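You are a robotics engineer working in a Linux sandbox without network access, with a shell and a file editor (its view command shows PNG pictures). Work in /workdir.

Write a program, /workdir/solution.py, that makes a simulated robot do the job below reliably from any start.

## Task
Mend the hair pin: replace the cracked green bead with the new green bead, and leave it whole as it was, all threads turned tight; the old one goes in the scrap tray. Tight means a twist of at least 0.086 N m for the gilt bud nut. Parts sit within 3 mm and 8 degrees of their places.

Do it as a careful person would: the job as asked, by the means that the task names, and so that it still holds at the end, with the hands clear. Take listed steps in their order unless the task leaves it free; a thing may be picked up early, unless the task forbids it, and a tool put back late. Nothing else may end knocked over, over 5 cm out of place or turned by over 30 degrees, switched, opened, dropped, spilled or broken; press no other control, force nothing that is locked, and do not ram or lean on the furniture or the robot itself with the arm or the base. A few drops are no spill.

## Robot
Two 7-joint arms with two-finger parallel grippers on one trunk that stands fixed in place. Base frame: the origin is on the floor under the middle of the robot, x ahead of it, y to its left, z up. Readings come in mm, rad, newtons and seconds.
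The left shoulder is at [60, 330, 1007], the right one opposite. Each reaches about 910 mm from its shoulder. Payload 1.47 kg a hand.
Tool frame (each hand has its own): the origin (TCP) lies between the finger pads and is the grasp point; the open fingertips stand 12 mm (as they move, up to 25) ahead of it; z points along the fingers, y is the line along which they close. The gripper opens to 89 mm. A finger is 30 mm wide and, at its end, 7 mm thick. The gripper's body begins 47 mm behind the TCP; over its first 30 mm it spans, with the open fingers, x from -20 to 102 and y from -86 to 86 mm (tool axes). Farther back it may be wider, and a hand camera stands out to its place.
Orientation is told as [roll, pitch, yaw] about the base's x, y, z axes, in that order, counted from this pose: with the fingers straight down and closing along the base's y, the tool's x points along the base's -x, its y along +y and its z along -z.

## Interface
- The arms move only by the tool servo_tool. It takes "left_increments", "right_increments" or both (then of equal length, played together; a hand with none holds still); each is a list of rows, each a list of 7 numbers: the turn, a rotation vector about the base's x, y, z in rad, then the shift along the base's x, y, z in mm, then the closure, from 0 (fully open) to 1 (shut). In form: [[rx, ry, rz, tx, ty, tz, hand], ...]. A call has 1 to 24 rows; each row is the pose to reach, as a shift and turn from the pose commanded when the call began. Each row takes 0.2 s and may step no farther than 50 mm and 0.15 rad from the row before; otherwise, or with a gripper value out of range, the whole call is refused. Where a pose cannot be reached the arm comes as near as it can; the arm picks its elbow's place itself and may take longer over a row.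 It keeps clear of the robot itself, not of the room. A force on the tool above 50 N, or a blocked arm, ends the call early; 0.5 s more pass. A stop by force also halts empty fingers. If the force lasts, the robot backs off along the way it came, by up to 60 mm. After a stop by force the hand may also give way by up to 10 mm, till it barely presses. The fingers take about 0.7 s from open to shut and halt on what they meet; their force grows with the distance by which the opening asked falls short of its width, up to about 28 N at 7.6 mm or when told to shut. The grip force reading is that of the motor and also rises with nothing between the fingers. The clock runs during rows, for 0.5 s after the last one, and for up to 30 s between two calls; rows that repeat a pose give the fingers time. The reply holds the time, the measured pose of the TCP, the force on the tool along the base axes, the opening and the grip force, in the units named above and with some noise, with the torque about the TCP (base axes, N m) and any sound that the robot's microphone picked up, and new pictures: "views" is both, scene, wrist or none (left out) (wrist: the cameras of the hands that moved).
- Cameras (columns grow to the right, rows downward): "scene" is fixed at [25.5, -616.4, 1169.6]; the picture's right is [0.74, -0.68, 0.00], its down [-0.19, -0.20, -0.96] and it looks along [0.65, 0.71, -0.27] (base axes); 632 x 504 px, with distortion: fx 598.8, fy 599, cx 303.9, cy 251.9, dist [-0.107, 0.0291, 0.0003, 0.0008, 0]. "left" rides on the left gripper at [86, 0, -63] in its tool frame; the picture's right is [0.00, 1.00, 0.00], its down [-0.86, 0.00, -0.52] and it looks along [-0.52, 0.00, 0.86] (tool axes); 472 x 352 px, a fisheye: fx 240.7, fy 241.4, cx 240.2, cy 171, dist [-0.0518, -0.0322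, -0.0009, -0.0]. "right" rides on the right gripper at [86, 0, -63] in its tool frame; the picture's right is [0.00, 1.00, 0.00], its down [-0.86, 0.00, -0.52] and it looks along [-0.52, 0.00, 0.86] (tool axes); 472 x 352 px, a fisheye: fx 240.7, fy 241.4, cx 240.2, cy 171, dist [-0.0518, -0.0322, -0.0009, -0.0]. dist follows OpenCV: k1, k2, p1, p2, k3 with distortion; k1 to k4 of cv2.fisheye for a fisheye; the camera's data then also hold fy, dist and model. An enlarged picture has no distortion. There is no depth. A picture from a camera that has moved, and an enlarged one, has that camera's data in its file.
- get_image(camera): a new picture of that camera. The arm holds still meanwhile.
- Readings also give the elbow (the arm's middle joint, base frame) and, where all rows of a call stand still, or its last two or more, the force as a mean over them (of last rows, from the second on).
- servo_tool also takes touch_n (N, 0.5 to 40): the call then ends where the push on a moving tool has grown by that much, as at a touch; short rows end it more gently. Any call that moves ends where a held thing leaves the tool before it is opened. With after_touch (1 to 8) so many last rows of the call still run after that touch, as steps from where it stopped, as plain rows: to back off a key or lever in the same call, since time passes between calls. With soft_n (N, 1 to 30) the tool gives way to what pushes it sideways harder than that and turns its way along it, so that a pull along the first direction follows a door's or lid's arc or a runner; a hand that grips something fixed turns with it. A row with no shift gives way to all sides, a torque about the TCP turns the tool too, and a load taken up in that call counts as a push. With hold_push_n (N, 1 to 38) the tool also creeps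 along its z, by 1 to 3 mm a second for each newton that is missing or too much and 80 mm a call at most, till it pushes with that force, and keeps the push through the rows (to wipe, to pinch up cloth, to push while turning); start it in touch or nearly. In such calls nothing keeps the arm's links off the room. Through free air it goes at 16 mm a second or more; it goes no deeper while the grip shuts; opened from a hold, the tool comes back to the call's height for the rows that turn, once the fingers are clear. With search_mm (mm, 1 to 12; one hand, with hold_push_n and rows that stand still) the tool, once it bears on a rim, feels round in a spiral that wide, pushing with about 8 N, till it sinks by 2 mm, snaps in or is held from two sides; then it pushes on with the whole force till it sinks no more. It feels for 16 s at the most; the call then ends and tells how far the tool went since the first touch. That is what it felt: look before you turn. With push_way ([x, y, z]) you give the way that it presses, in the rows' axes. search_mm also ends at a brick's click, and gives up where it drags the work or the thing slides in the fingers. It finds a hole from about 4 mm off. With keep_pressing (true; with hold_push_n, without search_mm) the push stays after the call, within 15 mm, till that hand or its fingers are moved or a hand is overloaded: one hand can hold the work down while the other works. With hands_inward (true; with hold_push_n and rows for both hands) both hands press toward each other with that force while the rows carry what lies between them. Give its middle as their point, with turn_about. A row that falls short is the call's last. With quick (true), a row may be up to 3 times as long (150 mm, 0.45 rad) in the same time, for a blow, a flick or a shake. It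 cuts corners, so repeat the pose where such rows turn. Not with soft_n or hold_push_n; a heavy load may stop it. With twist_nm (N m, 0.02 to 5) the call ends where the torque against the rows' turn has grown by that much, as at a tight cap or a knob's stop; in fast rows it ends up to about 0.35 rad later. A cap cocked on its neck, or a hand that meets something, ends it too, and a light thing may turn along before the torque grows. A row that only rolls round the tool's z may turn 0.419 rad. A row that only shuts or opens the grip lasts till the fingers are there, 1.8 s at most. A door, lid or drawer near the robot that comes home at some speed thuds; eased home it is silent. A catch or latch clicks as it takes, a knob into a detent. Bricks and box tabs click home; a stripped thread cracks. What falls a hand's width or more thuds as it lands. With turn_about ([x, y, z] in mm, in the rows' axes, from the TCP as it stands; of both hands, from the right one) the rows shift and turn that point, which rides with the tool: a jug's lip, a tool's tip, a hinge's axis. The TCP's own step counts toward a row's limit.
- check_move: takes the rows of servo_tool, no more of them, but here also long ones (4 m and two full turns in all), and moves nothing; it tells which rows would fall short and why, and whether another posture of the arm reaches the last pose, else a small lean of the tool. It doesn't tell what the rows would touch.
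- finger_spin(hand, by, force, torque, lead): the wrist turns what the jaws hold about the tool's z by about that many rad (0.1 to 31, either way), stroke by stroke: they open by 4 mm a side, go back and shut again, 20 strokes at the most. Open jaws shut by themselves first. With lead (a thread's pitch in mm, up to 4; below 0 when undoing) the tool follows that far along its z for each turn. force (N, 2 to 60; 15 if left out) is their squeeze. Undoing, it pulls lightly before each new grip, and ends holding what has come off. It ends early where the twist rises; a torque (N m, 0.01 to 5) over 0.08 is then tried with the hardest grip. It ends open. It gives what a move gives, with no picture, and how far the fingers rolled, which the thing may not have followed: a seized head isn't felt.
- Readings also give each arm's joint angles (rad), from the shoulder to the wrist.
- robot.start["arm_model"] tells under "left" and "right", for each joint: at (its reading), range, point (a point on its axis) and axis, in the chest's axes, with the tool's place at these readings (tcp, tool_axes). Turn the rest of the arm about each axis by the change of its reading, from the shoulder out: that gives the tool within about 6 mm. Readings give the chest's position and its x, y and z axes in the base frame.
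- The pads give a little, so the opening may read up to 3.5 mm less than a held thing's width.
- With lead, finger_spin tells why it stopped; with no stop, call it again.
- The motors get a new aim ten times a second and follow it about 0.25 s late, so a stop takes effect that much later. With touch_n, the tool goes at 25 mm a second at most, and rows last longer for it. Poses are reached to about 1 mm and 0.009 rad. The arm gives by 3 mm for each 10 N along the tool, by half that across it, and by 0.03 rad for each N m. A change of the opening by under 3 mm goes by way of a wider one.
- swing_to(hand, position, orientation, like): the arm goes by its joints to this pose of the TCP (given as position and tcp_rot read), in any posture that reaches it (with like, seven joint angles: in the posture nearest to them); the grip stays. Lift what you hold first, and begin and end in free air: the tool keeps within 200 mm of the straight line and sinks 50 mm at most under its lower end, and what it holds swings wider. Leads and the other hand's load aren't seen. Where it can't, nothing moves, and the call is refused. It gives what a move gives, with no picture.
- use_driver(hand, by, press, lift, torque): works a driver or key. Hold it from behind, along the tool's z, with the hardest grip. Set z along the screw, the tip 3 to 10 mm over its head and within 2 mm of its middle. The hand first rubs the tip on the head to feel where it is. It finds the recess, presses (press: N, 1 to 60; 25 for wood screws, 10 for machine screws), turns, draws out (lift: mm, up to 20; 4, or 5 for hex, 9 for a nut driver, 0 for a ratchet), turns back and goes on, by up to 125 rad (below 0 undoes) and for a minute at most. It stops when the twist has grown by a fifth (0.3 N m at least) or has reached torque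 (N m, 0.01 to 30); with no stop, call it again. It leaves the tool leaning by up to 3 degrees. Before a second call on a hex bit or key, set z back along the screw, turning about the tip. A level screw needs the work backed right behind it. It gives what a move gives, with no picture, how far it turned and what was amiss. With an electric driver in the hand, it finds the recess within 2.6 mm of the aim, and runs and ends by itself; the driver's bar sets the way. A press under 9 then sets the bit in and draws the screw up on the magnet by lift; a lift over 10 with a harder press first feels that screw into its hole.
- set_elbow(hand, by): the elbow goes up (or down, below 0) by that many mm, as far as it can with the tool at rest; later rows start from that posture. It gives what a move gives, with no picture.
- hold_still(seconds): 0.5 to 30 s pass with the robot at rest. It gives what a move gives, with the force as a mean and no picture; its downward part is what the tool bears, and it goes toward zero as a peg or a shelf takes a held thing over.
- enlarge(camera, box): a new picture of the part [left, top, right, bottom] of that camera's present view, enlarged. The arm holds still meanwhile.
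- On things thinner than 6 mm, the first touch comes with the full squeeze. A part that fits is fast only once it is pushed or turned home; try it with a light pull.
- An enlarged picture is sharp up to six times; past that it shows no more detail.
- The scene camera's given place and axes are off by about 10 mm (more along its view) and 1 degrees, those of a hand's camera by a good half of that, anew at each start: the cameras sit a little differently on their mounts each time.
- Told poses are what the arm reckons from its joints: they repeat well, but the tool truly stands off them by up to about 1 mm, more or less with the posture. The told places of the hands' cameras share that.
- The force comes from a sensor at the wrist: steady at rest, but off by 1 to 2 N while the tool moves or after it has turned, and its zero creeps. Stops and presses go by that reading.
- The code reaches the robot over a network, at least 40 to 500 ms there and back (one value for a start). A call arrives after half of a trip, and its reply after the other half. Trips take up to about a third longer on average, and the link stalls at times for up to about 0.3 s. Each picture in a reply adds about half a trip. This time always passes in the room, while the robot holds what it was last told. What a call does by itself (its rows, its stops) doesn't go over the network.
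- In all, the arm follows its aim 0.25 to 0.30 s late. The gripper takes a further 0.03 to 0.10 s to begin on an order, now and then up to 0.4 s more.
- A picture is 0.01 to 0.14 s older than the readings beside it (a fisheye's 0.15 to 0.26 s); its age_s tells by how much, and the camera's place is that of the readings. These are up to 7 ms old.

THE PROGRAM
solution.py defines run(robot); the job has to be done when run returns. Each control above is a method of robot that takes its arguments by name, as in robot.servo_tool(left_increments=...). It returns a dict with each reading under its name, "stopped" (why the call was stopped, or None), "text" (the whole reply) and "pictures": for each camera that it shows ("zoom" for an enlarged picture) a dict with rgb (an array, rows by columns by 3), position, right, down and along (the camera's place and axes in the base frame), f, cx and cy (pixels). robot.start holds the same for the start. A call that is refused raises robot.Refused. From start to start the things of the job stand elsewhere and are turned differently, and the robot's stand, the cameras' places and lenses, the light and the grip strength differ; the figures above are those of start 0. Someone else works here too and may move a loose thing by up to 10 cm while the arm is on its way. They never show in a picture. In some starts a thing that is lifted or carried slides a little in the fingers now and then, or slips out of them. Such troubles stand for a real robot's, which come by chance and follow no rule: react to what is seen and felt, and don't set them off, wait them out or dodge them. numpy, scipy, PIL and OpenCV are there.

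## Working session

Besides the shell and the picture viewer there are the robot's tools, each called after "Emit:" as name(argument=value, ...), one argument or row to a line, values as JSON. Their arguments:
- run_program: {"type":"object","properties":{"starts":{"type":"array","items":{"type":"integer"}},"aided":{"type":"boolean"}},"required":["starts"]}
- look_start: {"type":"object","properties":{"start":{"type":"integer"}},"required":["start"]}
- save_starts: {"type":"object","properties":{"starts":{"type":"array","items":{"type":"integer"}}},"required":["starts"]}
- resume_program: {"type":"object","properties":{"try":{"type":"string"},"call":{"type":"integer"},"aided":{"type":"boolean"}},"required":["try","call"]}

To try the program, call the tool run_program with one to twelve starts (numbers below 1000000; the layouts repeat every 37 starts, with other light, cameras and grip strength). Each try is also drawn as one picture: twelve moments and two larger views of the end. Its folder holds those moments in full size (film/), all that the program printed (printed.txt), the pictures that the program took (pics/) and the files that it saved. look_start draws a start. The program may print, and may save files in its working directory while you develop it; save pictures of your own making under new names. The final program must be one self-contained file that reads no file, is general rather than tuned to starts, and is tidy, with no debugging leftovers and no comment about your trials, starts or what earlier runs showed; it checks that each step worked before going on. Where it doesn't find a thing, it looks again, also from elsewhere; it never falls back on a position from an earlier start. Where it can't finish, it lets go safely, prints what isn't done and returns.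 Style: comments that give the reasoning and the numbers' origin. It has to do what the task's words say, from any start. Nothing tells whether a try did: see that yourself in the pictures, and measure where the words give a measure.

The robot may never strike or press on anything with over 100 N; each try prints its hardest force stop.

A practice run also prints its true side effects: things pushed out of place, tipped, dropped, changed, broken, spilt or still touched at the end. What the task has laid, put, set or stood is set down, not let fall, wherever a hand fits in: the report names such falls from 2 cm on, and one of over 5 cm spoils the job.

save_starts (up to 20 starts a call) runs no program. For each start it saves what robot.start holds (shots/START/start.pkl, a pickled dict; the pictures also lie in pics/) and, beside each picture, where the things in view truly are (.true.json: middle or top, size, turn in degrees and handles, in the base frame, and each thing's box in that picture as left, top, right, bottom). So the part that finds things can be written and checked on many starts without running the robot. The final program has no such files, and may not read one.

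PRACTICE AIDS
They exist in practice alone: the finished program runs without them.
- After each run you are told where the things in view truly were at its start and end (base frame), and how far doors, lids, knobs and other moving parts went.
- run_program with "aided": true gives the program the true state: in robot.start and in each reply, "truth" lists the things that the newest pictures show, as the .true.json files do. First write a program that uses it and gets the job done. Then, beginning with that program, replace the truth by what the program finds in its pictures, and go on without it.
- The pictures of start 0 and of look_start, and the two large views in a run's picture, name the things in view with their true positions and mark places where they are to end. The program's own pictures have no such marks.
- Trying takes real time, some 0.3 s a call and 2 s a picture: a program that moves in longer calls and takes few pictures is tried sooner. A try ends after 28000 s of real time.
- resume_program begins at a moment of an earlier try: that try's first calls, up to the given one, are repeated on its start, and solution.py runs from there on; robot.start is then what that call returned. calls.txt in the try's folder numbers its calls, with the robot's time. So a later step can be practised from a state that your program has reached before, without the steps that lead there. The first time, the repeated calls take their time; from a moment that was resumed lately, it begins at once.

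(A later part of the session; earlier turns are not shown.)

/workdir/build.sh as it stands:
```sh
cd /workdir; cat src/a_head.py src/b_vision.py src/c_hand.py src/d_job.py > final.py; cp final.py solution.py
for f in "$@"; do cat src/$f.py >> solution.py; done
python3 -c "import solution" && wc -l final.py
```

Emit:
resume_program(
  try="041_start121",
  call=31,
)

```text
start 121: the program ran to its end; ended at 496 s after 52 calls; force stops 0; side effects: none; picture: runs/054_start121/film.png
truly, at the start (base frame, mm): gilt foot cup middle [675.0, -80.0, 773.0], turned -90.0 degrees; new green bead middle [620.0, 71.0, 730.0], turned -135.0 degrees; fluted gilt bead middle [675.0, -80.0, 803.0], turned -90.0 degrees; red bead middle [675.0, -80.0, 816.0], turned -90.0 degrees; large petal ring middle [675.0, -80.0, 829.0], turned -90.0 degrees; white bead middle [675.0, -80.0, 841.0], turned -90.0 degrees; small petal ring middle [675.0, -80.0, 852.0], turned -90.0 degrees; blue bead middle [675.0, -80.0, 864.0], turned -90.0 degrees; gilt bud nut middle [675.0, -80.0, 882.0], turned -90.0 degrees; cracked green bead middle [675.0, -80.0, 788.0], turned -90.0 degrees; pin scrap top [578.0, -35.0, 724.0], turned -91.0 degrees; scrap tray middle [578.0, -35.0, 730.0], turned -91.0 degrees
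truly, at the end (base frame, mm): gilt foot cup middle [675.0, -80.0, 773.0], turned -90.0 degrees; new green bead middle [620.0, 71.0, 730.0], turned -135.0 degrees; fluted gilt bead middle [675.0, -80.0, 803.0], turned -90.0 degrees; red bead middle [675.0, -80.0, 816.0], turned -90.0 degrees; large petal ring middle [675.0, -80.0, 829.0], turned -90.0 degrees; white bead middle [675.0, -80.0, 841.0], turned -90.0 degrees; small petal ring middle [675.0, -80.0, 852.0], turned -90.0 degrees; blue bead middle [677.0, -200.0, 726.0], turned -99.0 degrees; gilt bud nut middle [629.0, -233.0, 732.0], turned -9.0 degrees; cracked green bead middle [675.0, -80.0, 788.0], turned -90.0 degrees; pin scrap top [578.0, -35.0, 724.0], turned -91.0 degrees; scrap tray middle [578.0, -35.0, 730.0], turned -91.0 degrees; hair pin leaflet middle [847.0, -106.0, 853.0], turned -89.0 degrees; steel wire spool middle [815.0, -375.0, 738.0], turned -90.0 degrees; brass wire spool middle [895.0, -365.0, 738.0], turned -90.0 degrees
Trying again, as the gilt bud nut is not in the fingers.
```

Emit:
resume_program(
  try="041_start121",
  call=33,
)

```text
start 121: the program ran to its end; ended at 342 s after 30 calls; force stops 0; side effects: none; picture: runs/055_start121/film.png
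truly, at the start (base frame, mm): gilt foot cup middle [675.0, -80.0, 773.0], turned -90.0 degrees; new green bead middle [620.0, 71.0, 730.0], turned -135.0 degrees; fluted gilt bead middle [675.0, -80.0, 803.0], turned -90.0 degrees; red bead middle [675.0, -80.0, 816.0], turned -90.0 degrees; large petal ring middle [675.0, -80.0, 829.0], turned -90.0 degrees; white bead middle [675.0, -80.0, 841.0], turned -90.0 degrees; small petal ring middle [675.0, -80.0, 852.0], turned -90.0 degrees; blue bead middle [675.0, -80.0, 864.0], turned -90.0 degrees; gilt bud nut middle [675.0, -80.0, 882.0], turned -90.0 degrees; cracked green bead middle [675.0, -80.0, 788.0], turned -90.0 degrees; pin scrap top [578.0, -35.0, 724.0], turned -91.0 degrees; scrap tray middle [578.0, -35.0, 730.0], turned -91.0 degrees
truly, at the end (base frame, mm): gilt foot cup middle [675.0, -80.0, 773.0], turned -90.0 degrees; new green bead middle [620.0, 71.0, 730.0], turned -135.0 degrees; fluted gilt bead middle [675.0, -80.0, 803.0], turned -90.0 degrees; red bead middle [675.0, -80.0, 816.0], turned -90.0 degrees; large petal ring middle [675.0, -80.0, 829.0], turned -90.0 degrees; white bead middle [675.0, -80.0, 841.0], turned -90.0 degrees; small petal ring middle [675.0, -80.0, 852.0], turned -90.0 degrees; blue bead middle [678.0, -200.0, 726.0], turned -98.0 degrees; gilt bud nut middle [629.0, -233.0, 732.0], turned 78.0 degrees; cracked green bead middle [675.0, -80.0, 788.0], turned -90.0 degrees; pin scrap top [578.0, -35.0, 724.0], turned -91.0 degrees; scrap tray middle [578.0, -35.0, 730.0], turned -91.0 degrees; hair pin leaflet middle [847.0, -106.0, 853.0], turned -89.0 degrees; steel wire spool middle [815.0, -375.0, 738.0], turned -90.0 degrees; brass wire spool middle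 [895.0, -365.0, 738.0], turned -90.0 degrees
```

```bash
cd /workdir && for r in 054 055; do grep -v "fit_level\|set_fingers\|approach" runs/${r}_start121/trace.txt | cut -c1-150 | head -14; done
```

```text
5 245s roll_to(1.10) -> None (0.43 0.74 -0.07 1.07 0.02 1.33 0.89)
8 251s swing(([547.93, -79.64, 989.35] <a>)) -> None (-0.95 0.49 1.65 2.06 -0.94 0.92 1.05)
10 253s seen_on_pin(gilt bud nut) -> True 
13 258s lower(([675.12, -79.9, 895.4] <a>)) -> 0.20 ([674.8, -79.9, 895.6] F [0.0, 0.1, 0.4] 42.00 )
14 call spin [675.1, -80.1, 896.3] -10.996 None
16 call spin [675.5, -80.2, 898.2] -2.67 it turns too hard, or the strokes slip, at about 0.22 N m
16 361s spin(-1) -> (13.67 it turns too hard, or the strokes slip, at about 0.22 N m) ([675.5, -80.2, 898.2] F [0.2, -0.2, 0.0] 32.90 it turns too har
19 366s roll_to(0.75) -> None (0.34 0.73 0.08 1.14 -0.06 1.26 0.69)
19 366s take(gilt bud nut) RAISED the gilt bud nut is not in the fingers
22 372s swing(([547.93, -79.64, 989.35] <a>)) -> None (-0.95 0.49 1.65 2.06 -0.94 0.92 1.05)
24 374s seen_on_pin(gilt bud nut) -> True 
27 379s lower(([675.12, -79.9, 895.4] <a>)) -> -0.20 ([675.1, -80.2, 895.2] F [-0.1, -0.4, 0.1] 41.50 )
28 call spin [674.9, -80.4, 897.1] -10.996 None
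30 call spin [675.0, -80.4, 902.0] -1.92 it has come off its thread and is still held
5 248s roll_to(1.10) -> None (-0.09 1.19 1.49 1.02 -1.48 1.85 1.10)
7 251s seen_on_pin(gilt bud nut) -> True 
10 256s lower(([675.12, -79.9, 895.4] <a>)) -> 0.30 ([675.4, -80.4, 895.7] F [0.0, -0.1, 0.0] 42.00 )
11 call spin [674.9, -80.9, 901.5] -7.697 it has come off its thread and is still held
11 297s spin(-1) -> (7.70 it has come off its thread and is still held) ([674.9, -80.9, 901.5] F [-0.5, 0.0, -0.4] 22.10 it has come off its thread an
14 306s roll_to(0.85) -> None (-0.02 0.85 0.72 1.10 -0.54 1.36 0.71)
14 306s take(gilt bud nut) -> None 
14 306s free_spot(gilt bud nut 0.00) -> [629.12, -231.9] 
16 315s lower(([628.9, -232.73, 743.4] <a>)) -> 1.90 ([629.6, -232.9, 745.3] F [0.0, 0.0, 0.6] 22.10 stopped in row 18 (right hand): the force on the 
18 318s bring(gilt bud nut .) -> None (-0.41 0.72 0.68 1.75 -0.57 0.87 0.74)
20 321s seen_on_pin(blue bead) -> True 
23 325s lower(([665.23, -79.92, 886.98] <a>)) -> -0.48 ([665.1, -79.5, 886.5] F [0.1, -0.3, -0.3] 25.70 )
25 329s take(blue bead) -> None 
25 329s free_spot(blue bead 0.87) -> [677.12, -199.9] 
```

```bash
cd /workdir && sh build.sh z_dev
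```

```text
1286 final.py
```

Emit:
run_program(
  starts=[125,126,127,128,129,130,131,132,133,134,135,136],
)

```text
start 125: the program ran to its end; ended at 912 s after 275 calls; force stops 0; side effects: none; picture: runs/056_start125/film.png
truly, at the start (base frame, mm): gilt foot cup middle [675.0, 20.0, 773.0], turned -90.0 degrees; new green bead middle [554.0, 74.0, 730.0], turned 117.0 degrees; fluted gilt bead middle [675.0, 20.0, 803.0], turned -90.0 degrees; red bead middle [675.0, 20.0, 816.0], turned -90.0 degrees; large petal ring middle [675.0, 20.0, 829.0], turned -90.0 degrees; white bead middle [675.0, 20.0, 841.0], turned -90.0 degrees; small petal ring middle [675.0, 20.0, 852.0], turned -90.0 degrees; blue bead middle [675.0, 20.0, 864.0], turned -90.0 degrees; gilt bud nut middle [675.0, 20.0, 882.0], turned -90.0 degrees; cracked green bead middle [675.0, 20.0, 788.0], turned -90.0 degrees; pin scrap top [607.0, -53.0, 724.0], turned -91.0 degrees
truly, at the end (base frame, mm): gilt foot cup middle [675.0, 20.0, 773.0], turned -90.0 degrees; new green bead middle [675.0, 19.0, 788.0], turned 118.0 degrees; fluted gilt bead middle [675.0, 19.0, 803.0], turned -90.0 degrees; red bead middle [675.0, 20.0, 816.0], turned -89.0 degrees; large petal ring middle [675.0, 20.0, 829.0], turned -89.0 degrees; white bead middle [675.0, 19.0, 841.0], turned -87.0 degrees; small petal ring middle [675.0, 20.0, 852.0], turned -89.0 degrees; blue bead middle [675.0, 20.0, 864.0], turned -89.0 degrees; gilt bud nut middle [675.0, 20.0, 882.0], turned -151.0 degrees; cracked green bead middle [607.0, -53.0, 734.0], turned -98.0 degrees; pin scrap top [607.0, -53.0, 724.0], turned -91.0 degrees; scrap tray middle [607.0, -53.0, 730.0],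 turned -91.0 degrees; hair pin leaflet middle [842.0, 38.0, 853.0], turned -90.0 degrees; iron wire spool middle [815.0, 310.0, 738.0], turned -90.0 degrees; steel casting flask middle [705.0, 485.0, 795.0], turned -90.0 degrees; copper wire spool middle [810.0, 395.0, 738.0], turned -90.0 degrees
truly, parts that move: vice screw bar turns from 0 (shut) to 200 (open) degrees: 0 at the start, 0 to 0 on the way, 0 at the end
The hair pin is mended, and the cracked bead is in the scrap tray.

start 126: the program ran to its end; ended at 877 s after 272 calls; force stops 0; side effects: none; picture: runs/056_start126/film.png
truly, at the start (base frame, mm): gilt foot cup middle [675.0, 20.0, 773.0], turned -90.0 degrees; new green bead middle [574.0, 142.0, 730.0], turned 27.0 degrees; fluted gilt bead middle [675.0, 20.0, 803.0], turned -90.0 degrees; red bead middle [675.0, 20.0, 816.0], turned -90.0 degrees; large petal ring middle [675.0, 20.0, 829.0], turned -90.0 degrees; white bead middle [675.0, 20.0, 841.0], turned -90.0 degrees; small petal ring middle [675.0, 20.0, 852.0], turned -90.0 degrees; blue bead middle [675.0, 20.0, 864.0], turned -90.0 degrees; gilt bud nut middle [675.0, 20.0, 882.0], turned -90.0 degrees; cracked green bead middle [675.0, 20.0, 788.0], turned -90.0 degrees; pin scrap top [690.0, -180.0, 724.0], turned -90.0 degrees
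truly, at the end (base frame, mm): gilt foot cup middle [675.0, 20.0, 773.0], turned -90.0 degrees; new green bead middle [675.0, 20.0, 788.0], turned 21.0 degrees; fluted gilt bead middle [675.0, 20.0, 803.0], turned -90.0 degrees; red bead middle [675.0, 20.0, 816.0], turned -90.0 degrees; large petal ring middle [675.0, 20.0, 829.0], turned -87.0 degrees; white bead middle [675.0, 20.0, 841.0], turned -87.0 degrees; small petal ring middle [675.0, 20.0, 852.0], turned -87.0 degrees; blue bead middle [675.0, 20.0, 864.0], turned -92.0 degrees; gilt bud nut middle [675.0, 20.0, 882.0], turned -153.0 degrees; cracked green bead middle [692.0, -177.0, 734.0], turned -104.0 degrees; pin scrap top [690.0, -180.0, 724.0], turned -90.0 degrees; hair pin leaflet middle [847.0, 8.0, 853.0], turned -89.0 degrees; iron wire spool middle [815.0, 310.0, 738.0], turned -90.0 degrees; steel casting flask middle [705.0, 485.0, 795.0], turned -90.0 degrees; copper wire spool middle [810.0, 395.0, 738.0], turned -90.0 degrees; vice screw bar middle [350.0, -625.0, 866.0], turned to 0.0 degrees (shut 0.0, open 200.0)
truly, parts that move: vice screw bar turns from 0 (shut) to 200 (open) degrees: 0 at the start, 0 to 0 on the way, 0 at the end
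The hair pin is mended, and the cracked bead is in the scrap tray.

start 127: the program ran to its end; ended at 886 s after 285 calls; force stops 0; side effects: none; picture: runs/056_start127/film.png
truly, at the start (base frame, mm): gilt foot cup middle [675.0, 20.0, 773.0], turned -90.0 degrees; new green bead middle [583.0, 130.0, 730.0], turned -43.0 degrees; fluted gilt bead middle [675.0, 20.0, 803.0], turned -90.0 degrees; red bead middle [675.0, 20.0, 816.0], turned -90.0 degrees; large petal ring middle [675.0, 20.0, 829.0], turned -90.0 degrees; white bead middle [675.0, 20.0, 841.0], turned -90.0 degrees; small petal ring middle [675.0, 20.0, 852.0], turned -90.0 degrees; blue bead middle [675.0, 20.0, 864.0], turned -90.0 degrees; gilt bud nut middle [675.0, 20.0, 882.0], turned -90.0 degrees; cracked green bead middle [675.0, 20.0, 788.0], turned -90.0 degrees; pin scrap top [690.0, -180.0, 724.0], turned -90.0 degrees
truly, at the end (base frame, mm): gilt foot cup middle [675.0, 19.0, 773.0], turned -90.0 degrees; new green bead middle [675.0, 19.0, 788.0], turned -49.0 degrees; fluted gilt bead middle [675.0, 19.0, 803.0], turned -89.0 degrees; red bead middle [675.0, 19.0, 816.0], turned -89.0 degrees; large petal ring middle [675.0, 20.0, 829.0], turned -89.0 degrees; white bead middle [675.0, 20.0, 841.0], turned -89.0 degrees; small petal ring middle [675.0, 19.0, 852.0], turned -88.0 degrees; blue bead middle [675.0, 19.0, 864.0], turned -89.0 degrees; gilt bud nut middle [675.0, 20.0, 882.0], turned -154.0 degrees; cracked green bead middle [689.0, -181.0, 734.0], turned -102.0 degrees; pin scrap top [690.0, -180.0, 724.0], turned -90.0 degrees; hair pin leaflet middle [846.0, 17.0, 853.0], turned -91.0 degrees; iron wire spool middle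 [815.0, 310.0, 738.0], turned -90.0 degrees; steel casting flask middle [705.0, 485.0, 795.0], turned -90.0 degrees; copper wire spool middle [810.0, 395.0, 738.0], turned -90.0 degrees; vice screw bar middle [350.0, -625.0, 866.0], turned to 0.0 degrees (shut 0.0, open 200.0)
truly, parts that move: vice screw bar turns from 0 (shut) to 200 (open) degrees: 0 at the start, 0 to 0 on the way, 0 at the end
The hair pin is mended, and the cracked bead is in the scrap tray.

start 128: the program ran to its end; ended at 961 s after 283 calls; force stops 0; side effects: none; picture: runs/056_start128/film.png
truly, at the start (base frame, mm): gilt foot cup middle [675.0, -180.0, 773.0], turned -90.0 degrees; new green bead middle [560.0, 66.0, 730.0], turned -9.0 degrees; fluted gilt bead middle [675.0, -180.0, 803.0], turned -90.0 degrees; red bead middle [675.0, -180.0, 816.0], turned -90.0 degrees; large petal ring middle [675.0, -180.0, 829.0], turned -90.0 degrees; white bead middle [675.0, -180.0, 841.0], turned -90.0 degrees; small petal ring middle [675.0, -180.0, 852.0], turned -90.0 degrees; blue bead middle [675.0, -180.0, 864.0], turned -90.0 degrees; gilt bud nut middle [675.0, -180.0, 882.0], turned -90.0 degrees; cracked green bead middle [675.0, -180.0, 788.0], turned -90.0 degrees; pin scrap top [641.0, -74.0, 724.0], turned 56.0 degrees
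truly, at the end (base frame, mm): gilt foot cup middle [675.0, -180.0, 773.0], turned -89.0 degrees; new green bead middle [675.0, -180.0, 788.0], turned -34.0 degrees; fluted gilt bead middle [675.0, -180.0, 803.0], turned -89.0 degrees; red bead middle [675.0, -180.0, 816.0], turned -88.0 degrees; large petal ring middle [675.0, -180.0, 829.0], turned -89.0 degrees; white bead middle [675.0, -180.0, 841.0], turned -87.0 degrees; small petal ring middle [676.0, -180.0, 852.0], turned -86.0 degrees; blue bead middle [675.0, -180.0, 864.0], turned -88.0 degrees; gilt bud nut middle [675.0, -180.0, 882.0], turned 25.0 degrees; cracked green bead middle [642.0, -71.0, 734.0], turned -79.0 degrees; pin scrap top [641.0, -74.0, 724.0], turned 56.0 degrees; hair pin leaflet middle [836.0, -172.0, 853.0], turned -89.0 degrees; scrap tray middle [641.0, -74.0, 730.0], turned 56.0 degrees; steel wire spool middle [815.0, -475.0, 738.0], turned -90.0 degrees; brass wire spool middle [895.0, -465.0, 738.0], turned -90.0 degrees
The hair pin is mended, and the cracked bead is in the scrap tray.

start 129: the program ran to its end; ended at 923 s after 272 calls; force stops 0; side effects: none; picture: runs/056_start129/film.png
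truly, at the start (base frame, mm): gilt foot cup middle [675.0, 70.0, 773.0], turned -90.0 degrees; new green bead middle [591.0, 338.0, 730.0], turned 138.0 degrees; fluted gilt bead middle [675.0, 70.0, 803.0], turned -90.0 degrees; red bead middle [675.0, 70.0, 816.0], turned -90.0 degrees; large petal ring middle [675.0, 70.0, 829.0], turned -90.0 degrees; white bead middle [675.0, 70.0, 841.0], turned -90.0 degrees; small petal ring middle [675.0, 70.0, 852.0], turned -90.0 degrees; blue bead middle [675.0, 70.0, 864.0], turned -90.0 degrees; gilt bud nut middle [675.0, 70.0, 882.0], turned -90.0 degrees; cracked green bead middle [675.0, 70.0, 788.0], turned -90.0 degrees; pin scrap top [690.0, -130.0, 724.0], turned -90.0 degrees
truly, at the end (base frame, mm): gilt foot cup middle [675.0, 69.0, 773.0], turned -90.0 degrees; new green bead middle [675.0, 70.0, 788.0], turned 115.0 degrees; fluted gilt bead middle [675.0, 70.0, 803.0], turned -90.0 degrees; red bead middle [675.0, 70.0, 816.0], turned -90.0 degrees; large petal ring middle [675.0, 69.0, 829.0], turned -89.0 degrees; white bead middle [675.0, 69.0, 841.0], turned -90.0 degrees; small petal ring middle [675.0, 69.0, 852.0], turned -87.0 degrees; blue bead middle [675.0, 69.0, 864.0], turned -86.0 degrees; gilt bud nut middle [675.0, 70.0, 882.0], turned -152.0 degrees; cracked green bead middle [691.0, -131.0, 734.0], turned -103.0 degrees; pin scrap top [690.0, -130.0, 724.0], turned -90.0 degrees; hair pin leaflet middle [846.0, 70.0, 853.0], turned -90.0 degrees; iron wire spool middle [815.0, 360.0, 738.0], turned -90.0 degrees; vice screw bar middle [350.0, -575.0, 866.0], turned to 0.0 degrees (shut 0.0, open 200.0); steel casting flask middle [705.0, 535.0, 795.0], turned -90.0 degrees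; copper wire spool middle [810.0, 445.0, 738.0], turned -90.0 degrees
truly, parts that move: vice screw bar turns from 0 (shut) to 200 (open) degrees: 0 at the start, 0 to 0 on the way, 0 at the end; vice jaw slides from 0 (shut) to 80 (open) mm: 0 at the start, 0 to 0 on the way, 0 at the end
The hair pin is mended, and the cracked bead is in the scrap tray.

start 130: the program ran to its end; ended at 944 s after 292 calls; force stops 0; side effects: none; picture: runs/056_start130/film.png
truly, at the start (base frame, mm): gilt foot cup middle [675.0, 20.0, 773.0], turned -90.0 degrees; new green bead middle [619.0, 91.0, 730.0], turned 66.0 degrees; fluted gilt bead middle [675.0, 20.0, 803.0], turned -90.0 degrees; red bead middle [675.0, 20.0, 816.0], turned -90.0 degrees; large petal ring middle [675.0, 20.0, 829.0], turned -90.0 degrees; white bead middle [675.0, 20.0, 841.0], turned -90.0 degrees; small petal ring middle [675.0, 20.0, 852.0], turned -90.0 degrees; blue bead middle [675.0, 20.0, 864.0], turned -90.0 degrees; gilt bud nut middle [675.0, 20.0, 882.0], turned -90.0 degrees; cracked green bead middle [675.0, 20.0, 788.0], turned -90.0 degrees; pin scrap top [690.0, -180.0, 724.0], turned -90.0 degrees; scrap tray middle [690.0, -180.0, 730.0], turned -90.0 degrees
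truly, at the end (base frame, mm): gilt foot cup middle [675.0, 20.0, 773.0], turned -90.0 degrees; new green bead middle [675.0, 19.0, 788.0], turned 63.0 degrees; fluted gilt bead middle [675.0, 20.0, 803.0], turned -92.0 degrees; red bead middle [675.0, 19.0, 816.0], turned -88.0 degrees; large petal ring middle [675.0, 20.0, 829.0], turned -89.0 degrees; white bead middle [675.0, 19.0, 841.0], turned -89.0 degrees; small petal ring middle [675.0, 20.0, 852.0], turned -89.0 degrees; blue bead middle [675.0, 19.0, 864.0], turned -88.0 degrees; gilt bud nut middle [675.0, 20.0, 882.0], turned -154.0 degrees; cracked green bead middle [692.0, -181.0, 734.0], turned -102.0 degrees; pin scrap top [690.0, -180.0, 724.0], turned -90.0 degrees; hair pin leaflet middle [844.0, 26.0, 853.0], turned -90.0 degrees; iron wire spool middle [815.0, 310.0, 738.0], turned -90.0 degrees; steel casting flask middle [705.0, 485.0, 795.0], turned -90.0 degrees; copper wire spool middle [810.0, 395.0, 738.0], turned -90.0 degrees; vice screw bar middle [350.0, -625.0, 866.0], turned to 0.0 degrees (shut 0.0, open 200.0)
truly, parts that move: vice screw bar turns from 0 (shut) to 200 (open) degrees: 0 at the start, 0 to 0 on the way, 0 at the end
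The hair pin is mended, and the cracked bead is in the scrap tray.

start 131: the program ran to its end; ended at 982 s after 329 calls; force stops 0; side effects: none; picture: runs/056_start131/film.png
truly, at the start (base frame, mm): gilt foot cup middle [675.0, -80.0, 773.0], turned -90.0 degrees; new green bead middle [664.0, 19.0, 730.0], turned -43.0 degrees; fluted gilt bead middle [675.0, -80.0, 803.0], turned -90.0 degrees; red bead middle [675.0, -80.0, 816.0], turned -90.0 degrees; large petal ring middle [675.0, -80.0, 829.0], turned -90.0 degrees; white bead middle [675.0, -80.0, 841.0], turned -90.0 degrees; small petal ring middle [675.0, -80.0, 852.0], turned -90.0 degrees; blue bead middle [675.0, -80.0, 864.0], turned -90.0 degrees; gilt bud nut middle [675.0, -80.0, 882.0], turned -90.0 degrees; cracked green bead middle [675.0, -80.0, 788.0], turned -90.0 degrees; pin scrap top [574.0, -67.0, 724.0], turned 5.0 degrees
truly, at the end (base frame, mm): gilt foot cup middle [675.0, -80.0, 773.0], turned -90.0 degrees; new green bead middle [675.0, -80.0, 788.0], turned -51.0 degrees; fluted gilt bead middle [675.0, -80.0, 803.0], turned -90.0 degrees; red bead middle [675.0, -80.0, 816.0], turned -90.0 degrees; large petal ring middle [675.0, -81.0, 829.0], turned -90.0 degrees; white bead middle [675.0, -81.0, 841.0], turned -85.0 degrees; small petal ring middle [675.0, -80.0, 852.0], turned -86.0 degrees; blue bead middle [675.0, -81.0, 864.0], turned -8.0 degrees; gilt bud nut middle [675.0, -80.0, 882.0], turned 17.0 degrees; cracked green bead middle [574.0, -67.0, 734.0], turned -84.0 degrees; pin scrap top [574.0, -67.0, 724.0], turned 5.0 degrees; scrap tray middle [574.0, -67.0, 730.0], turned 5.0 degrees; hair pin leaflet middle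 [838.0, -71.0, 853.0], turned -87.0 degrees; steel wire spool middle [815.0, -375.0, 738.0], turned -90.0 degrees; brass wire spool middle [895.0, -365.0, 738.0], turned -90.0 degrees
Trying again, as stopped in row 12 (right hand): the held thing left the tool; the commanded pose is now the measured one.
The hair pin is mended, and the cracked bead is in the scrap tray.

start 132: the program ran to its end; ended at 907 s after 293 calls; force stops 0; side effects: none; picture: runs/056_start132/film.png
truly, at the start (base frame, mm): gilt foot cup middle [675.0, 20.0, 773.0], turned -90.0 degrees; new green bead middle [644.0, 123.0, 730.0], turned -46.0 degrees; fluted gilt bead middle [675.0, 20.0, 803.0], turned -90.0 degrees; red bead middle [675.0, 20.0, 816.0], turned -90.0 degrees; large petal ring middle [675.0, 20.0, 829.0], turned -90.0 degrees; white bead middle [675.0, 20.0, 841.0], turned -90.0 degrees; small petal ring middle [675.0, 20.0, 852.0], turned -90.0 degrees; blue bead middle [675.0, 20.0, 864.0], turned -90.0 degrees; gilt bud nut middle [675.0, 20.0, 882.0], turned -90.0 degrees; cracked green bead middle [675.0, 20.0, 788.0], turned -90.0 degrees; pin scrap top [690.0, -180.0, 724.0], turned -90.0 degrees
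truly, at the end (base frame, mm): gilt foot cup middle [675.0, 20.0, 773.0], turned -90.0 degrees; new green bead middle [675.0, 20.0, 788.0], turned -53.0 degrees; fluted gilt bead middle [675.0, 20.0, 803.0], turned -91.0 degrees; red bead middle [675.0, 20.0, 816.0], turned -91.0 degrees; large petal ring middle [675.0, 20.0, 829.0], turned -88.0 degrees; small petal ring middle [675.0, 20.0, 852.0], turned -86.0 degrees; blue bead middle [675.0, 20.0, 864.0], turned -89.0 degrees; gilt bud nut middle [675.0, 20.0, 882.0], turned -152.0 degrees; cracked green bead middle [691.0, -179.0, 734.0], turned -103.0 degrees; pin scrap top [690.0, -180.0, 724.0], turned -90.0 degrees; hair pin leaflet middle [846.0, 20.0, 853.0], turned -90.0 degrees; iron wire spool middle [815.0, 310.0, 738.0], turned -90.0 degrees; steel casting flask middle [705.0, 485.0, 795.0], turned -90.0 degrees; copper wire spool middle [810.0, 395.0, 738.0], turned -90.0 degrees; vice screw bar middle [350.0, -625.0, 866.0], turned to 0.0 degrees (shut 0.0, open 200.0); pumice tin middle [895.0, 310.0, 740.0], turned -90.0 degrees
truly, parts that move: vice screw bar turns from 0 (shut) to 200 (open) degrees: 0 at the start, 0 to 0 on the way, 0 at the end
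Trying again, as the small petal ring is not in the fingers.
The hair pin is mended, and the cracked bead is in the scrap tray.

start 133: the program ran to its end; ended at 1139 s after 352 calls; force stops 0; side effects: none; picture: runs/056_start133/film.png
truly, at the start (base frame, mm): gilt foot cup middle [675.0, 20.0, 773.0], turned -90.0 degrees; new green bead middle [677.0, 223.0, 730.0], turned -161.0 degrees; fluted gilt bead middle [675.0, 20.0, 803.0], turned -90.0 degrees; red bead middle [675.0, 20.0, 816.0], turned -90.0 degrees; large petal ring middle [675.0, 20.0, 829.0], turned -90.0 degrees; white bead middle [675.0, 20.0, 841.0], turned -90.0 degrees; small petal ring middle [675.0, 20.0, 852.0], turned -90.0 degrees; blue bead middle [675.0, 20.0, 864.0], turned -90.0 degrees; gilt bud nut middle [675.0, 20.0, 882.0], turned -90.0 degrees; cracked green bead middle [675.0, 20.0, 788.0], turned -90.0 degrees; pin scrap top [690.0, -180.0, 724.0], turned -90.0 degrees
truly, at the end (base frame, mm): gilt foot cup middle [675.0, 19.0, 773.0], turned -90.0 degrees; new green bead middle [675.0, 19.0, 788.0], turned -178.0 degrees; fluted gilt bead middle [675.0, 19.0, 803.0], turned -88.0 degrees; red bead middle [675.0, 20.0, 816.0], turned -89.0 degrees; large petal ring middle [675.0, 19.0, 829.0], turned -90.0 degrees; white bead middle [675.0, 19.0, 841.0], turned -89.0 degrees; small petal ring middle [675.0, 19.0, 852.0], turned -89.0 degrees; blue bead middle [675.0, 19.0, 864.0], turned -89.0 degrees; gilt bud nut middle [675.0, 20.0, 882.0], turned -82.0 degrees; cracked green bead middle [691.0, -180.0, 734.0], turned -99.0 degrees; pin scrap top [690.0, -180.0, 724.0], turned -90.0 degrees; hair pin leaflet middle [846.0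, 20.0, 853.0], turned -90.0 degrees; iron wire spool middle [815.0, 310.0, 738.0], turned -90.0 degrees; steel casting flask middle [705.0, 485.0, 795.0], turned -90.0 degrees; copper wire spool middle [810.0, 395.0, 738.0], turned -90.0 degrees; vice screw bar middle [350.0, -625.0, 866.0], turned to 0.0 degrees (shut 0.0, open 200.0)
truly, parts that move: vice screw bar turns from 0 (shut) to 200 (open) degrees: 0 at the start, 0 to 0 on the way, 0 at the end
Trying again, as the large petal ring is not in the fingers.
Trying again, as stopped in row 13 (left hand): the held thing left the tool; the commanded pose is now the measured one.
The hair pin is mended, and the cracked bead is in the scrap tray.

start 134: the program ran to its end; ended at 933 s after 301 calls; force stops 0; side effects: none; picture: runs/056_start134/film.png
truly, at the start (base frame, mm): gilt foot cup middle [675.0, -80.0, 773.0], turned -90.0 degrees; new green bead middle [567.0, 79.0, 730.0], turned 126.0 degrees; fluted gilt bead middle [675.0, -80.0, 803.0], turned -90.0 degrees; red bead middle [675.0, -80.0, 816.0], turned -90.0 degrees; large petal ring middle [675.0, -80.0, 829.0], turned -90.0 degrees; white bead middle [675.0, -80.0, 841.0], turned -90.0 degrees; small petal ring middle [675.0, -80.0, 852.0], turned -90.0 degrees; blue bead middle [675.0, -80.0, 864.0], turned -90.0 degrees; gilt bud nut middle [675.0, -80.0, 882.0], turned -90.0 degrees; cracked green bead middle [675.0, -80.0, 788.0], turned -90.0 degrees; pin scrap top [570.0, -53.0, 724.0], turned 106.0 degrees
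truly, at the end (base frame, mm): gilt foot cup middle [675.0, -80.0, 773.0], turned -90.0 degrees; new green bead middle [675.0, -80.0, 788.0], turned 109.0 degrees; fluted gilt bead middle [675.0, -81.0, 803.0], turned -90.0 degrees; red bead middle [675.0, -81.0, 816.0], turned -90.0 degrees; large petal ring middle [675.0, -80.0, 829.0], turned -90.0 degrees; white bead middle [675.0, -80.0, 841.0], turned -90.0 degrees; small petal ring middle [675.0, -81.0, 852.0], turned -89.0 degrees; blue bead middle [675.0, -80.0, 864.0], turned -89.0 degrees; gilt bud nut middle [675.0, -80.0, 882.0], turned -165.0 degrees; cracked green bead middle [570.0, -53.0, 734.0], turned -83.0 degrees; pin scrap top [570.0, -53.0, 724.0], turned 106.0 degrees; scrap tray middle [570.0, -53.0, 730.0], turned 106.0 degrees; hair pin leaflet middle [825.0, -77.0, 853.0], turned -88.0 degrees; steel wire spool middle [815.0, -375.0, 738.0], turned -90.0 degrees; brass wire spool middle [895.0, -365.0, 738.0], turned -90.0 degrees
Trying again, as stopped in row 20 (right hand): the held thing left the tool; the commanded pose is now the measured one.
Trying again, as the fluted gilt bead is not in the fingers.
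The hair pin is mended, and the cracked bead is in the scrap tray.

start 135: the program ran to its end; ended at 891 s after 277 calls; force stops 0; side effects: none; picture: runs/056_start135/film.png
truly, at the start (base frame, mm): gilt foot cup middle [675.0, -80.0, 773.0], turned -90.0 degrees; new green bead middle [619.0, 105.0, 730.0], turned -30.0 degrees; fluted gilt bead middle [675.0, -80.0, 803.0], turned -90.0 degrees; red bead middle [675.0, -80.0, 816.0], turned -90.0 degrees; large petal ring middle [675.0, -80.0, 829.0], turned -90.0 degrees; white bead middle [675.0, -80.0, 841.0], turned -90.0 degrees; small petal ring middle [675.0, -80.0, 852.0], turned -90.0 degrees; blue bead middle [675.0, -80.0, 864.0], turned -90.0 degrees; gilt bud nut middle [675.0, -80.0, 882.0], turned -90.0 degrees; cracked green bead middle [675.0, -80.0, 788.0], turned -90.0 degrees; pin scrap top [690.0, -280.0, 724.0], turned -90.0 degrees
truly, at the end (base frame, mm): gilt foot cup middle [675.0, -81.0, 773.0], turned -90.0 degrees; new green bead middle [675.0, -81.0, 788.0], turned -45.0 degrees; fluted gilt bead middle [675.0, -80.0, 803.0], turned -90.0 degrees; red bead middle [675.0, -81.0, 816.0], turned -90.0 degrees; large petal ring middle [675.0, -81.0, 829.0], turned -90.0 degrees; white bead middle [675.0, -81.0, 841.0], turned -90.0 degrees; small petal ring middle [675.0, -80.0, 852.0], turned -91.0 degrees; blue bead middle [675.0, -81.0, 864.0], turned -89.0 degrees; gilt bud nut middle [675.0, -80.0, 882.0], turned -170.0 degrees; cracked green bead middle [690.0, -279.0, 734.0], turned -108.0 degrees; pin scrap top [690.0, -280.0, 724.0], turned -90.0 degrees; scrap tray middle [690.0, -280.0, 730.0], turned -90.0 degrees; steel wire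 spool middle [815.0, -375.0, 738.0], turned -90.0 degrees; hair pin leaflet middle [851.0, -51.0, 853.0], turned -90.0 degrees; brass wire spool middle [895.0, -365.0, 738.0], turned -90.0 degrees
The hair pin is mended, and the cracked bead is in the scrap tray.

start 136: the program ran to its end; ended at 878 s after 278 calls; force stops 0; side effects: none; picture: runs/056_start136/film.png
truly, at the start (base frame, mm): gilt foot cup middle [675.0, -80.0, 773.0], turned -90.0 degrees; new green bead middle [621.0, -66.0, 730.0], turned -107.0 degrees; fluted gilt bead middle [675.0, -80.0, 803.0], turned -90.0 degrees; red bead middle [675.0, -80.0, 816.0], turned -90.0 degrees; large petal ring middle [675.0, -80.0, 829.0], turned -90.0 degrees; white bead middle [675.0, -80.0, 841.0], turned -90.0 degrees; small petal ring middle [675.0, -80.0, 852.0], turned -90.0 degrees; blue bead middle [675.0, -80.0, 864.0], turned -90.0 degrees; gilt bud nut middle [675.0, -80.0, 882.0], turned -90.0 degrees; cracked green bead middle [675.0, -80.0, 788.0], turned -90.0 degrees; pin scrap top [690.0, -280.0, 724.0], turned -90.0 degrees
truly, at the end (base frame, mm): gilt foot cup middle [675.0, -81.0, 773.0], turned -90.0 degrees; new green bead middle [675.0, -80.0, 788.0], turned -90.0 degrees; fluted gilt bead middle [675.0, -80.0, 803.0], turned -88.0 degrees; red bead middle [675.0, -81.0, 816.0], turned -89.0 degrees; large petal ring middle [675.0, -81.0, 829.0], turned -88.0 degrees; white bead middle [675.0, -81.0, 841.0], turned -84.0 degrees; small petal ring middle [675.0, -81.0, 852.0], turned -89.0 degrees; blue bead middle [675.0, -81.0, 864.0], turned -88.0 degrees; gilt bud nut middle [675.0, -80.0, 882.0], turned 20.0 degrees; cracked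 green bead middle [691.0, -281.0, 734.0], turned -107.0 degrees; pin scrap top [690.0, -280.0, 724.0], turned -90.0 degrees; scrap tray middle [690.0, -280.0, 730.0], turned -90.0 degrees; hair pin leaflet middle [840.0, -43.0, 853.0], turned -91.0 degrees; steel wire spool middle [815.0, -375.0, 738.0], turned -90.0 degrees; brass wire spool middle [895.0, -365.0, 738.0], turned -90.0 degrees
The hair pin is mended, and the cracked bead is in the scrap tray.
```

```bash
cd /workdir && for s in 131 132 133 134; do echo == $s; grep -v "fit_level\|approach\|fit_knobs\|find_loose" runs/056_start$s/trace.txt | grep -B3 -A1 "RAISED\|left the tool" | cut -c1-150 | head -16; done; grep -h "spin(1" runs/056_start*/trace.txt | cut -c1-130
```

```text
== 131
46 247s take(blue bead) -> None 
46 247s free_spot(blue bead 0.87) -> [676.38, -200.98] 
47 !! heard: thud
47 !! stopped in row 12 (right hand): the held thing left the tool; the commanded pose is now the measured one
48 251s set_fingers(24) -> None ([666.6, -199.5, 893.4] F [-0.2, 0.1, 0.2] 24.10 )
== 132
55 272s lower(([665.45, 21.84, 879.39] <a>)) -> 0.01 ([665.4, 21.5, 879.4] F [-0.2, 0.0, 0.0] 23.90 )
56 273s set_fingers(0) -> None ([665.2, 21.3, 879.4] F [0.1, -0.5, -0.2] 14.00 )
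58 276s set_fingers(22) -> None ([666.0, 21.7, 899.6] F [-0.1, 0.1, 0.1] 21.30 )
58 276s take(small petal ring) RAISED the small petal ring is not in the fingers
60 278s seen_on_pin(small petal ring) -> True 
== 133
76 332s lower(([665.0, 20.49, 856.48] <a>)) -> -0.28 ([665.6, 20.0, 856.2] F [0.3, 0.3, 0.2] 23.90 )
77 333s set_fingers(0) -> None ([665.6, 20.1, 856.3] F [0.2, 0.5, 0.1] 13.90 )
79 337s set_fingers(22) -> None ([665.2, 20.6, 873.3] F [-0.3, -0.2, -0.1] 21.70 )
79 337s take(large petal ring) RAISED the large petal ring is not in the fingers
81 338s seen_on_pin(large petal ring) -> True 
--
267 774s set_fingers(0) -> None ([612.8, 237.3, 745.9] F [-0.2, 0.0, -0.6] 21.70 )
267 774s take(gilt bud nut) -> None 
268 !! heard: thud
268 !! stopped in row 13 (left hand): the held thing left the tool; the commanded pose is now the measured one
269 779s set_fingers(30) -> None ([614.2, 235.7, 915.4] F [0.1, 0.0, -0.2] 30.10 )
== 134
32 231s take(gilt bud nut) -> None 
32 231s free_spot(gilt bud nut 0.00) -> [628.11, -248.78] 
33 !! heard: thud
33 !! stopped in row 20 (right hand): the held thing left the tool; the commanded pose is now the measured one
34 236s set_fingers(30) -> None ([628.6, -247.8, 811.5] F [0.2, -0.2, -0.1] 29.90 )
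--
121 419s lower(([664.22, -80.8, 826.73] <a>)) -> -0.43 ([664.1, -81.1, 826.3] F [0.1, 0.1, -0.1] 27.90 )
122 420s set_fingers(0) -> None ([664.0, -80.6, 826.5] F [0.0, 0.4, -0.1] 18.00 )
124 424s set_fingers(26) -> None ([664.2, -80.2, 881.6] F [0.0, -0.1, -0.1] 25.50 )
124 424s take(fluted gilt bead) RAISED the fluted gilt bead is not in the fingers
126 426s seen_on_pin(fluted gilt bead) -> True 
264 892s spin(1) -> (35.31 the twist at the wrist rose to the torque asked for) ([674.8, 19.7, 891.5] F [-0.2, 0.9, 0.3] 32.80 the
261 857s spin(1) -> (35.20 the twist at the wrist rose to the torque asked for) ([674.8, 19.9, 890.3] F [-0.3, 0.0, -0.6] 32.40 th
274 866s spin(1) -> (35.20 the twist at the wrist rose to the torque asked for) ([675.9, 20.5, 890.8] F [0.0, -0.2, 0.3] 32.30 the
272 941s spin(1) -> (35.71 the twist at the wrist rose to the torque asked for) ([675.1, -180.7, 890.9] F [-0.1, 0.0, 0.2] 32.50 t
261 901s spin(1) -> (35.29 the twist at the wrist rose to the torque asked for) ([675.3, 70.0, 891.9] F [0.3, -0.6, -0.3] 32.40 th
281 923s spin(1) -> (35.31 the twist at the wrist rose to the torque asked for) ([674.4, 18.9, 889.0] F [0.1, 0.4, -0.5] 32.30 the
318 966s spin(1) -> (35.75 the twist at the wrist rose to the torque asked for) ([675.4, -80.0, 892.1] F [-1.2, 1.6, 0.6] 32.90 th
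282 887s spin(1) -> (35.33 the twist at the wrist rose to the torque asked for) ([676.7, 21.6, 890.8] F [-0.3, 0.0, 0.3] 32.50 the
341 1119s spin(1) -> (36.02 the twist at the wrist rose to the torque asked for) ([675.0, 20.4, 888.9] F [0.1, 0.0, 0.3] 32.90 the
290 918s spin(1) -> (36.37 the twist at the wrist rose to the torque asked for) ([674.2, -80.6, 890.6] F [-0.3, -1.2, -0.1] 32.80 
266 874s spin(1) -> (35.73 the twist at the wrist rose to the torque asked for) ([675.3, -80.1, 891.1] F [1.3, -0.6, 0.8] 32.50 th
267 861s spin(1) -> (35.73 the twist at the wrist rose to the torque asked for) ([674.9, -79.7, 891.5] F [0.3, -1.9, -0.4] 32.50 t
```

View /workdir/runs/056_start132/film.png

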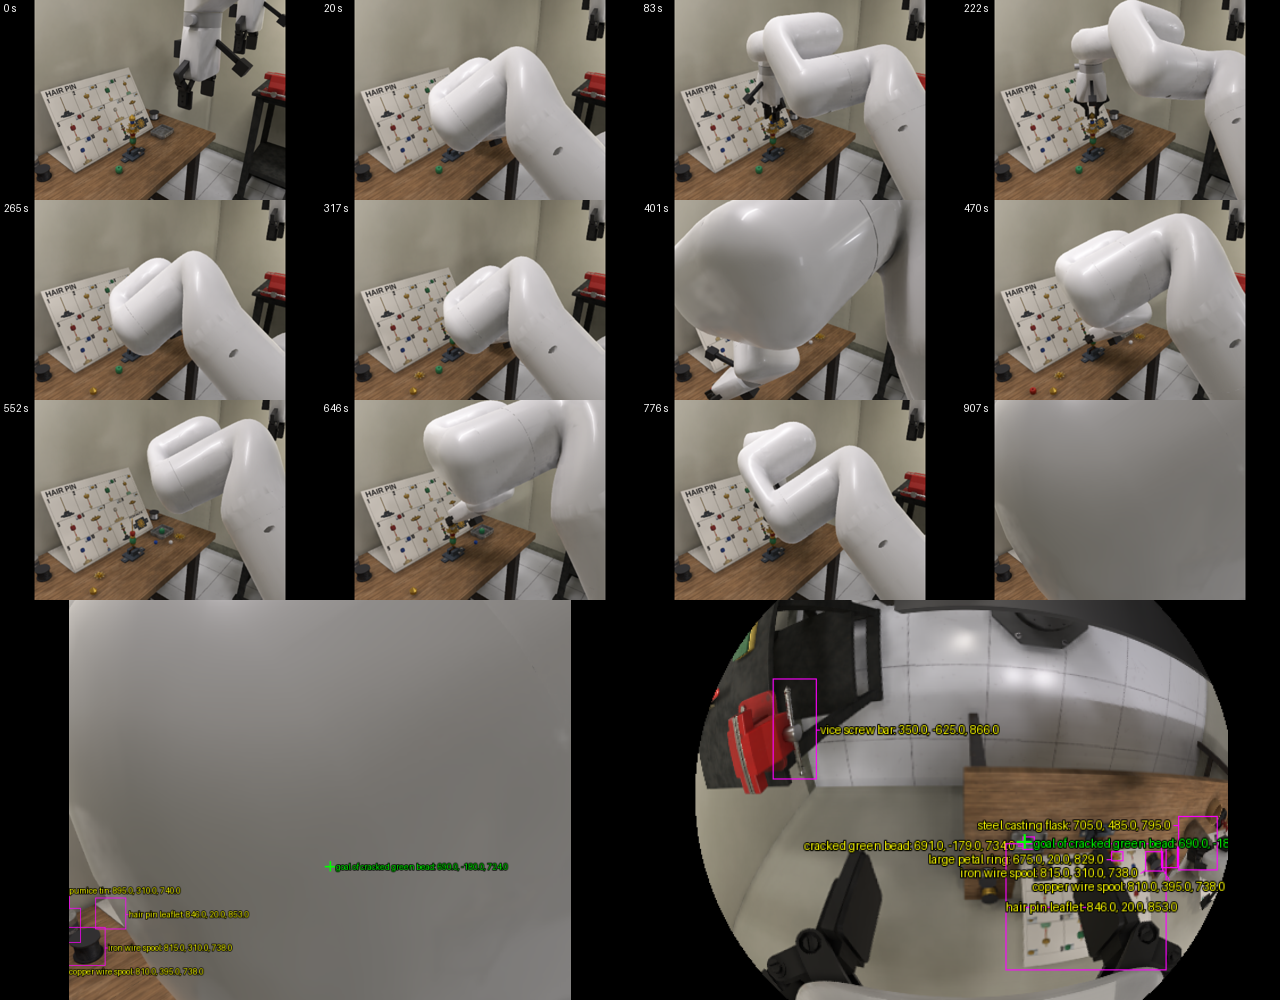

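```bash
cd /workdir && N=$(grep "seen_on_pin" runs/056_start132/trace.txt | tail -4 | awk '{print $1}' | tr '\n' ' '); grep "seen_on_pin" runs/056_start132/trace.txt | tail -4; python3 sv.py 056_start132 a.png $N; sh build.sh; python3 -m pyflakes solution.py 2>&1 | head; awk 'length>112' solution.py | wc -l; grep -n -i "start [0-9]\|trial\|debug\|open(\|truth" solution.py; diff <(cat src_v3/a_head.py src_v3/b_vision.py src_v3/c_hand.py src_v3/d_job.py) solution.py | grep '^>' | cut -c3- | head -150
```

```text
236 649s seen_on_pin(small petal ring) -> True 
244 659s seen_on_pin(small petal ring) -> True 
261 690s seen_on_pin(blue bead) -> True 
290 902s seen_on_pin(gilt bud nut) -> True 
1286 final.py
python3.13: No module named pyflakes
1
from dataclasses import dataclass, field, replace
    seat: float                          # height of its underside when it is on the pin
    width: float = field(compare=False)  # diameter where it is gripped
    span: float                          # greatest diameter
    lift: float = field(compare=False)   # how far above its underside the fingers end

    def by_its_rim(self):
        """The same part with another grip: a ring that lies upside down hides its hub. The
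        lift is below zero, since the fingers draw back by 1 mm for each 8 that they open past 28."""
        return replace(self, width=self.span, lift=(28 - self.span) / 8)
KNOBS = {SMALL_RING: (8, 15.6, 5, np.pi), LARGE_RING: (10, 20.8, 5, np.pi), FLUTED: (12, 8.0, 5, 0.9)}
KNOB_RADIUS = 1.2  # from beneath, a pearl shows through its petal at half this size
UPSIDE_DOWN = np.radians(180)                      # and that of a ring
FULL_BACK_LEAN = np.radians(-35)           # the camera, now underneath, still clears the bench
TRIES = 8
def fit_knobs(view, part, base, size=KNOB_RADIUS):
    """How well a part's pearls or flutes fit at this size, and the direction of one of them."""
        knobs = [arc(size, height, 12, angle, half_angle) + [*radius * direction(angle), 0, 0, 0, 0]
    return max((agreement(turn), turn) for turn in np.radians(np.arange(0, 360 / count)))
def find_loose(view, part, guess):
    """A loose part near the guess: its place and, unless it is upright, its tilt with the
    direction of its top or of a petal. None if it is not there."""
    base = find_upright(view, part, guess, 15)
    if part not in (SMALL_RING, LARGE_RING):
        return find_lying(view, part, guess) if base is None else (base[:2], None)
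    if base is None:
        return None
    # The hub looks alike on both rings and from both sides, so the pearls have to tell. Upside
    # down they look small and lie higher; those of the other ring score under 0.1.
    upper_side, _ = fit_knobs(view, part, base)
    underside, petal = max(fit_knobs(view, part, base + rise * UP, KNOB_RADIUS / 2) for rise in (1.5, 4.0))
    if max(upper_side, underside) < 0.15:
        return None
    return base[:2], (UPSIDE_DOWN, petal) if underside > upper_side + 0.1 else None


        self.stuck = False          # whether it has fallen short since it was last set right
        return self.stuck or joints[2] < 0.4 or joints[5] < 0.25

    def wound_up(self):
        """From here the short way to a working pose might lead into the wrist's stop."""
        return abs(self.roll() - POSTURE[-1]) > 2.2
            self.stuck |= not stopped
                self.aim, self.stuck = self.measured(), False
        """Unwinds the wrist, and sets the elbow out again in free air before the pin, if need be."""
        if self.hand.wound_up():
            with suppress(Setback):
                self.hand.move(self.at_height(self.clear_height()))
                self.hand.roll_to(POSTURE[-1])
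        """Points on the tray, on the other parts and on whatever else stands near a part."""
                  for other, place in self.places.items() if other != part]
        tray = [arc(radius, TRAY_RIM, 24)[:, :3] + self.point(self.tray, 0)
                for radius in (TRAY_WIDTH / 4, TRAY_LENGTH / 2) if distance(xy, self.tray) > TRAY_LENGTH]
        return np.vstack([self.point(cells, 15), *others, *tray])
            self.turns[part].append(fit_knobs(view, part, base)[1])
                found = find_loose(self.look(guess + 8 * UP, 32), part, guess)
    def righting_grips(self, part, xy, tilt, toward):
        """The grips from which leaning the hand raises a fallen part's top, the handiest first:
        each one's place, height, lean and heading."""
        if tilt == UPSIDE_DOWN:
            # The fingers' front corners take two opposite petals. From here to the flattest
            # lean is 101 degrees, so the ring is let go on its edge and tips the right way.
            headings = toward + np.pi / 2 + np.linspace(0, 2 * np.pi, KNOBS[part][0], endpoint=False)
            ahead, rise = CORNER[0] * direction(FULL_BACK_LEAN)  # from those corners to the middle
            height = self.ground(xy) + part.lift + rise
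            return [(xy + ahead * direction(heading), height, FULL_BACK_LEAN, heading)
                    for heading in sorted(headings, key=np.cos)]
        headings = [toward] if part is NUT else sorted([toward, toward + np.pi], key=np.cos, reverse=True)
        # The part goes near the pads' rear corner, which is the lowest once the hand leans.
        return [(xy + 8.5 * direction(heading), height, lean, heading) for heading in headings]

    def stand_up(self, part, xy, tilt, toward):
        """Grips a part that has fallen over, and raises its top so far that it settles on its
        underside; a nut that lies on its bud is first laid on its side. False if the hand has
        no room."""
        for place, height, lean, heading in self.righting_grips(part, xy, tilt, toward):
        raised_by = ON_BUD - ON_SIDE + np.radians(4) if tilt == ON_BUD else FLATTEST_LEAN
            held = part.by_its_rim() if lie and lie[0] == UPSIDE_DOWN else part
            if lie and self.stand_up(held, xy, *lie):
            # Upright, the fingers' whole width comes down to the petals, however these point.
            way = self.approach(part, xy) if held is part else self.approach(held, xy, [0.0, SURVEY_LEAN])
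            self.grip(held, xy, self.ground(xy) + held.lift, *way)
            self.set_down(held, self.free_spot(held, BACK_LEAN), way[0])
                if self.carried is not None:  # still held from the last try: grip it anew
                    self.park(self.carried)
                if self.carried is not None and not self.hand.holds(part):
```

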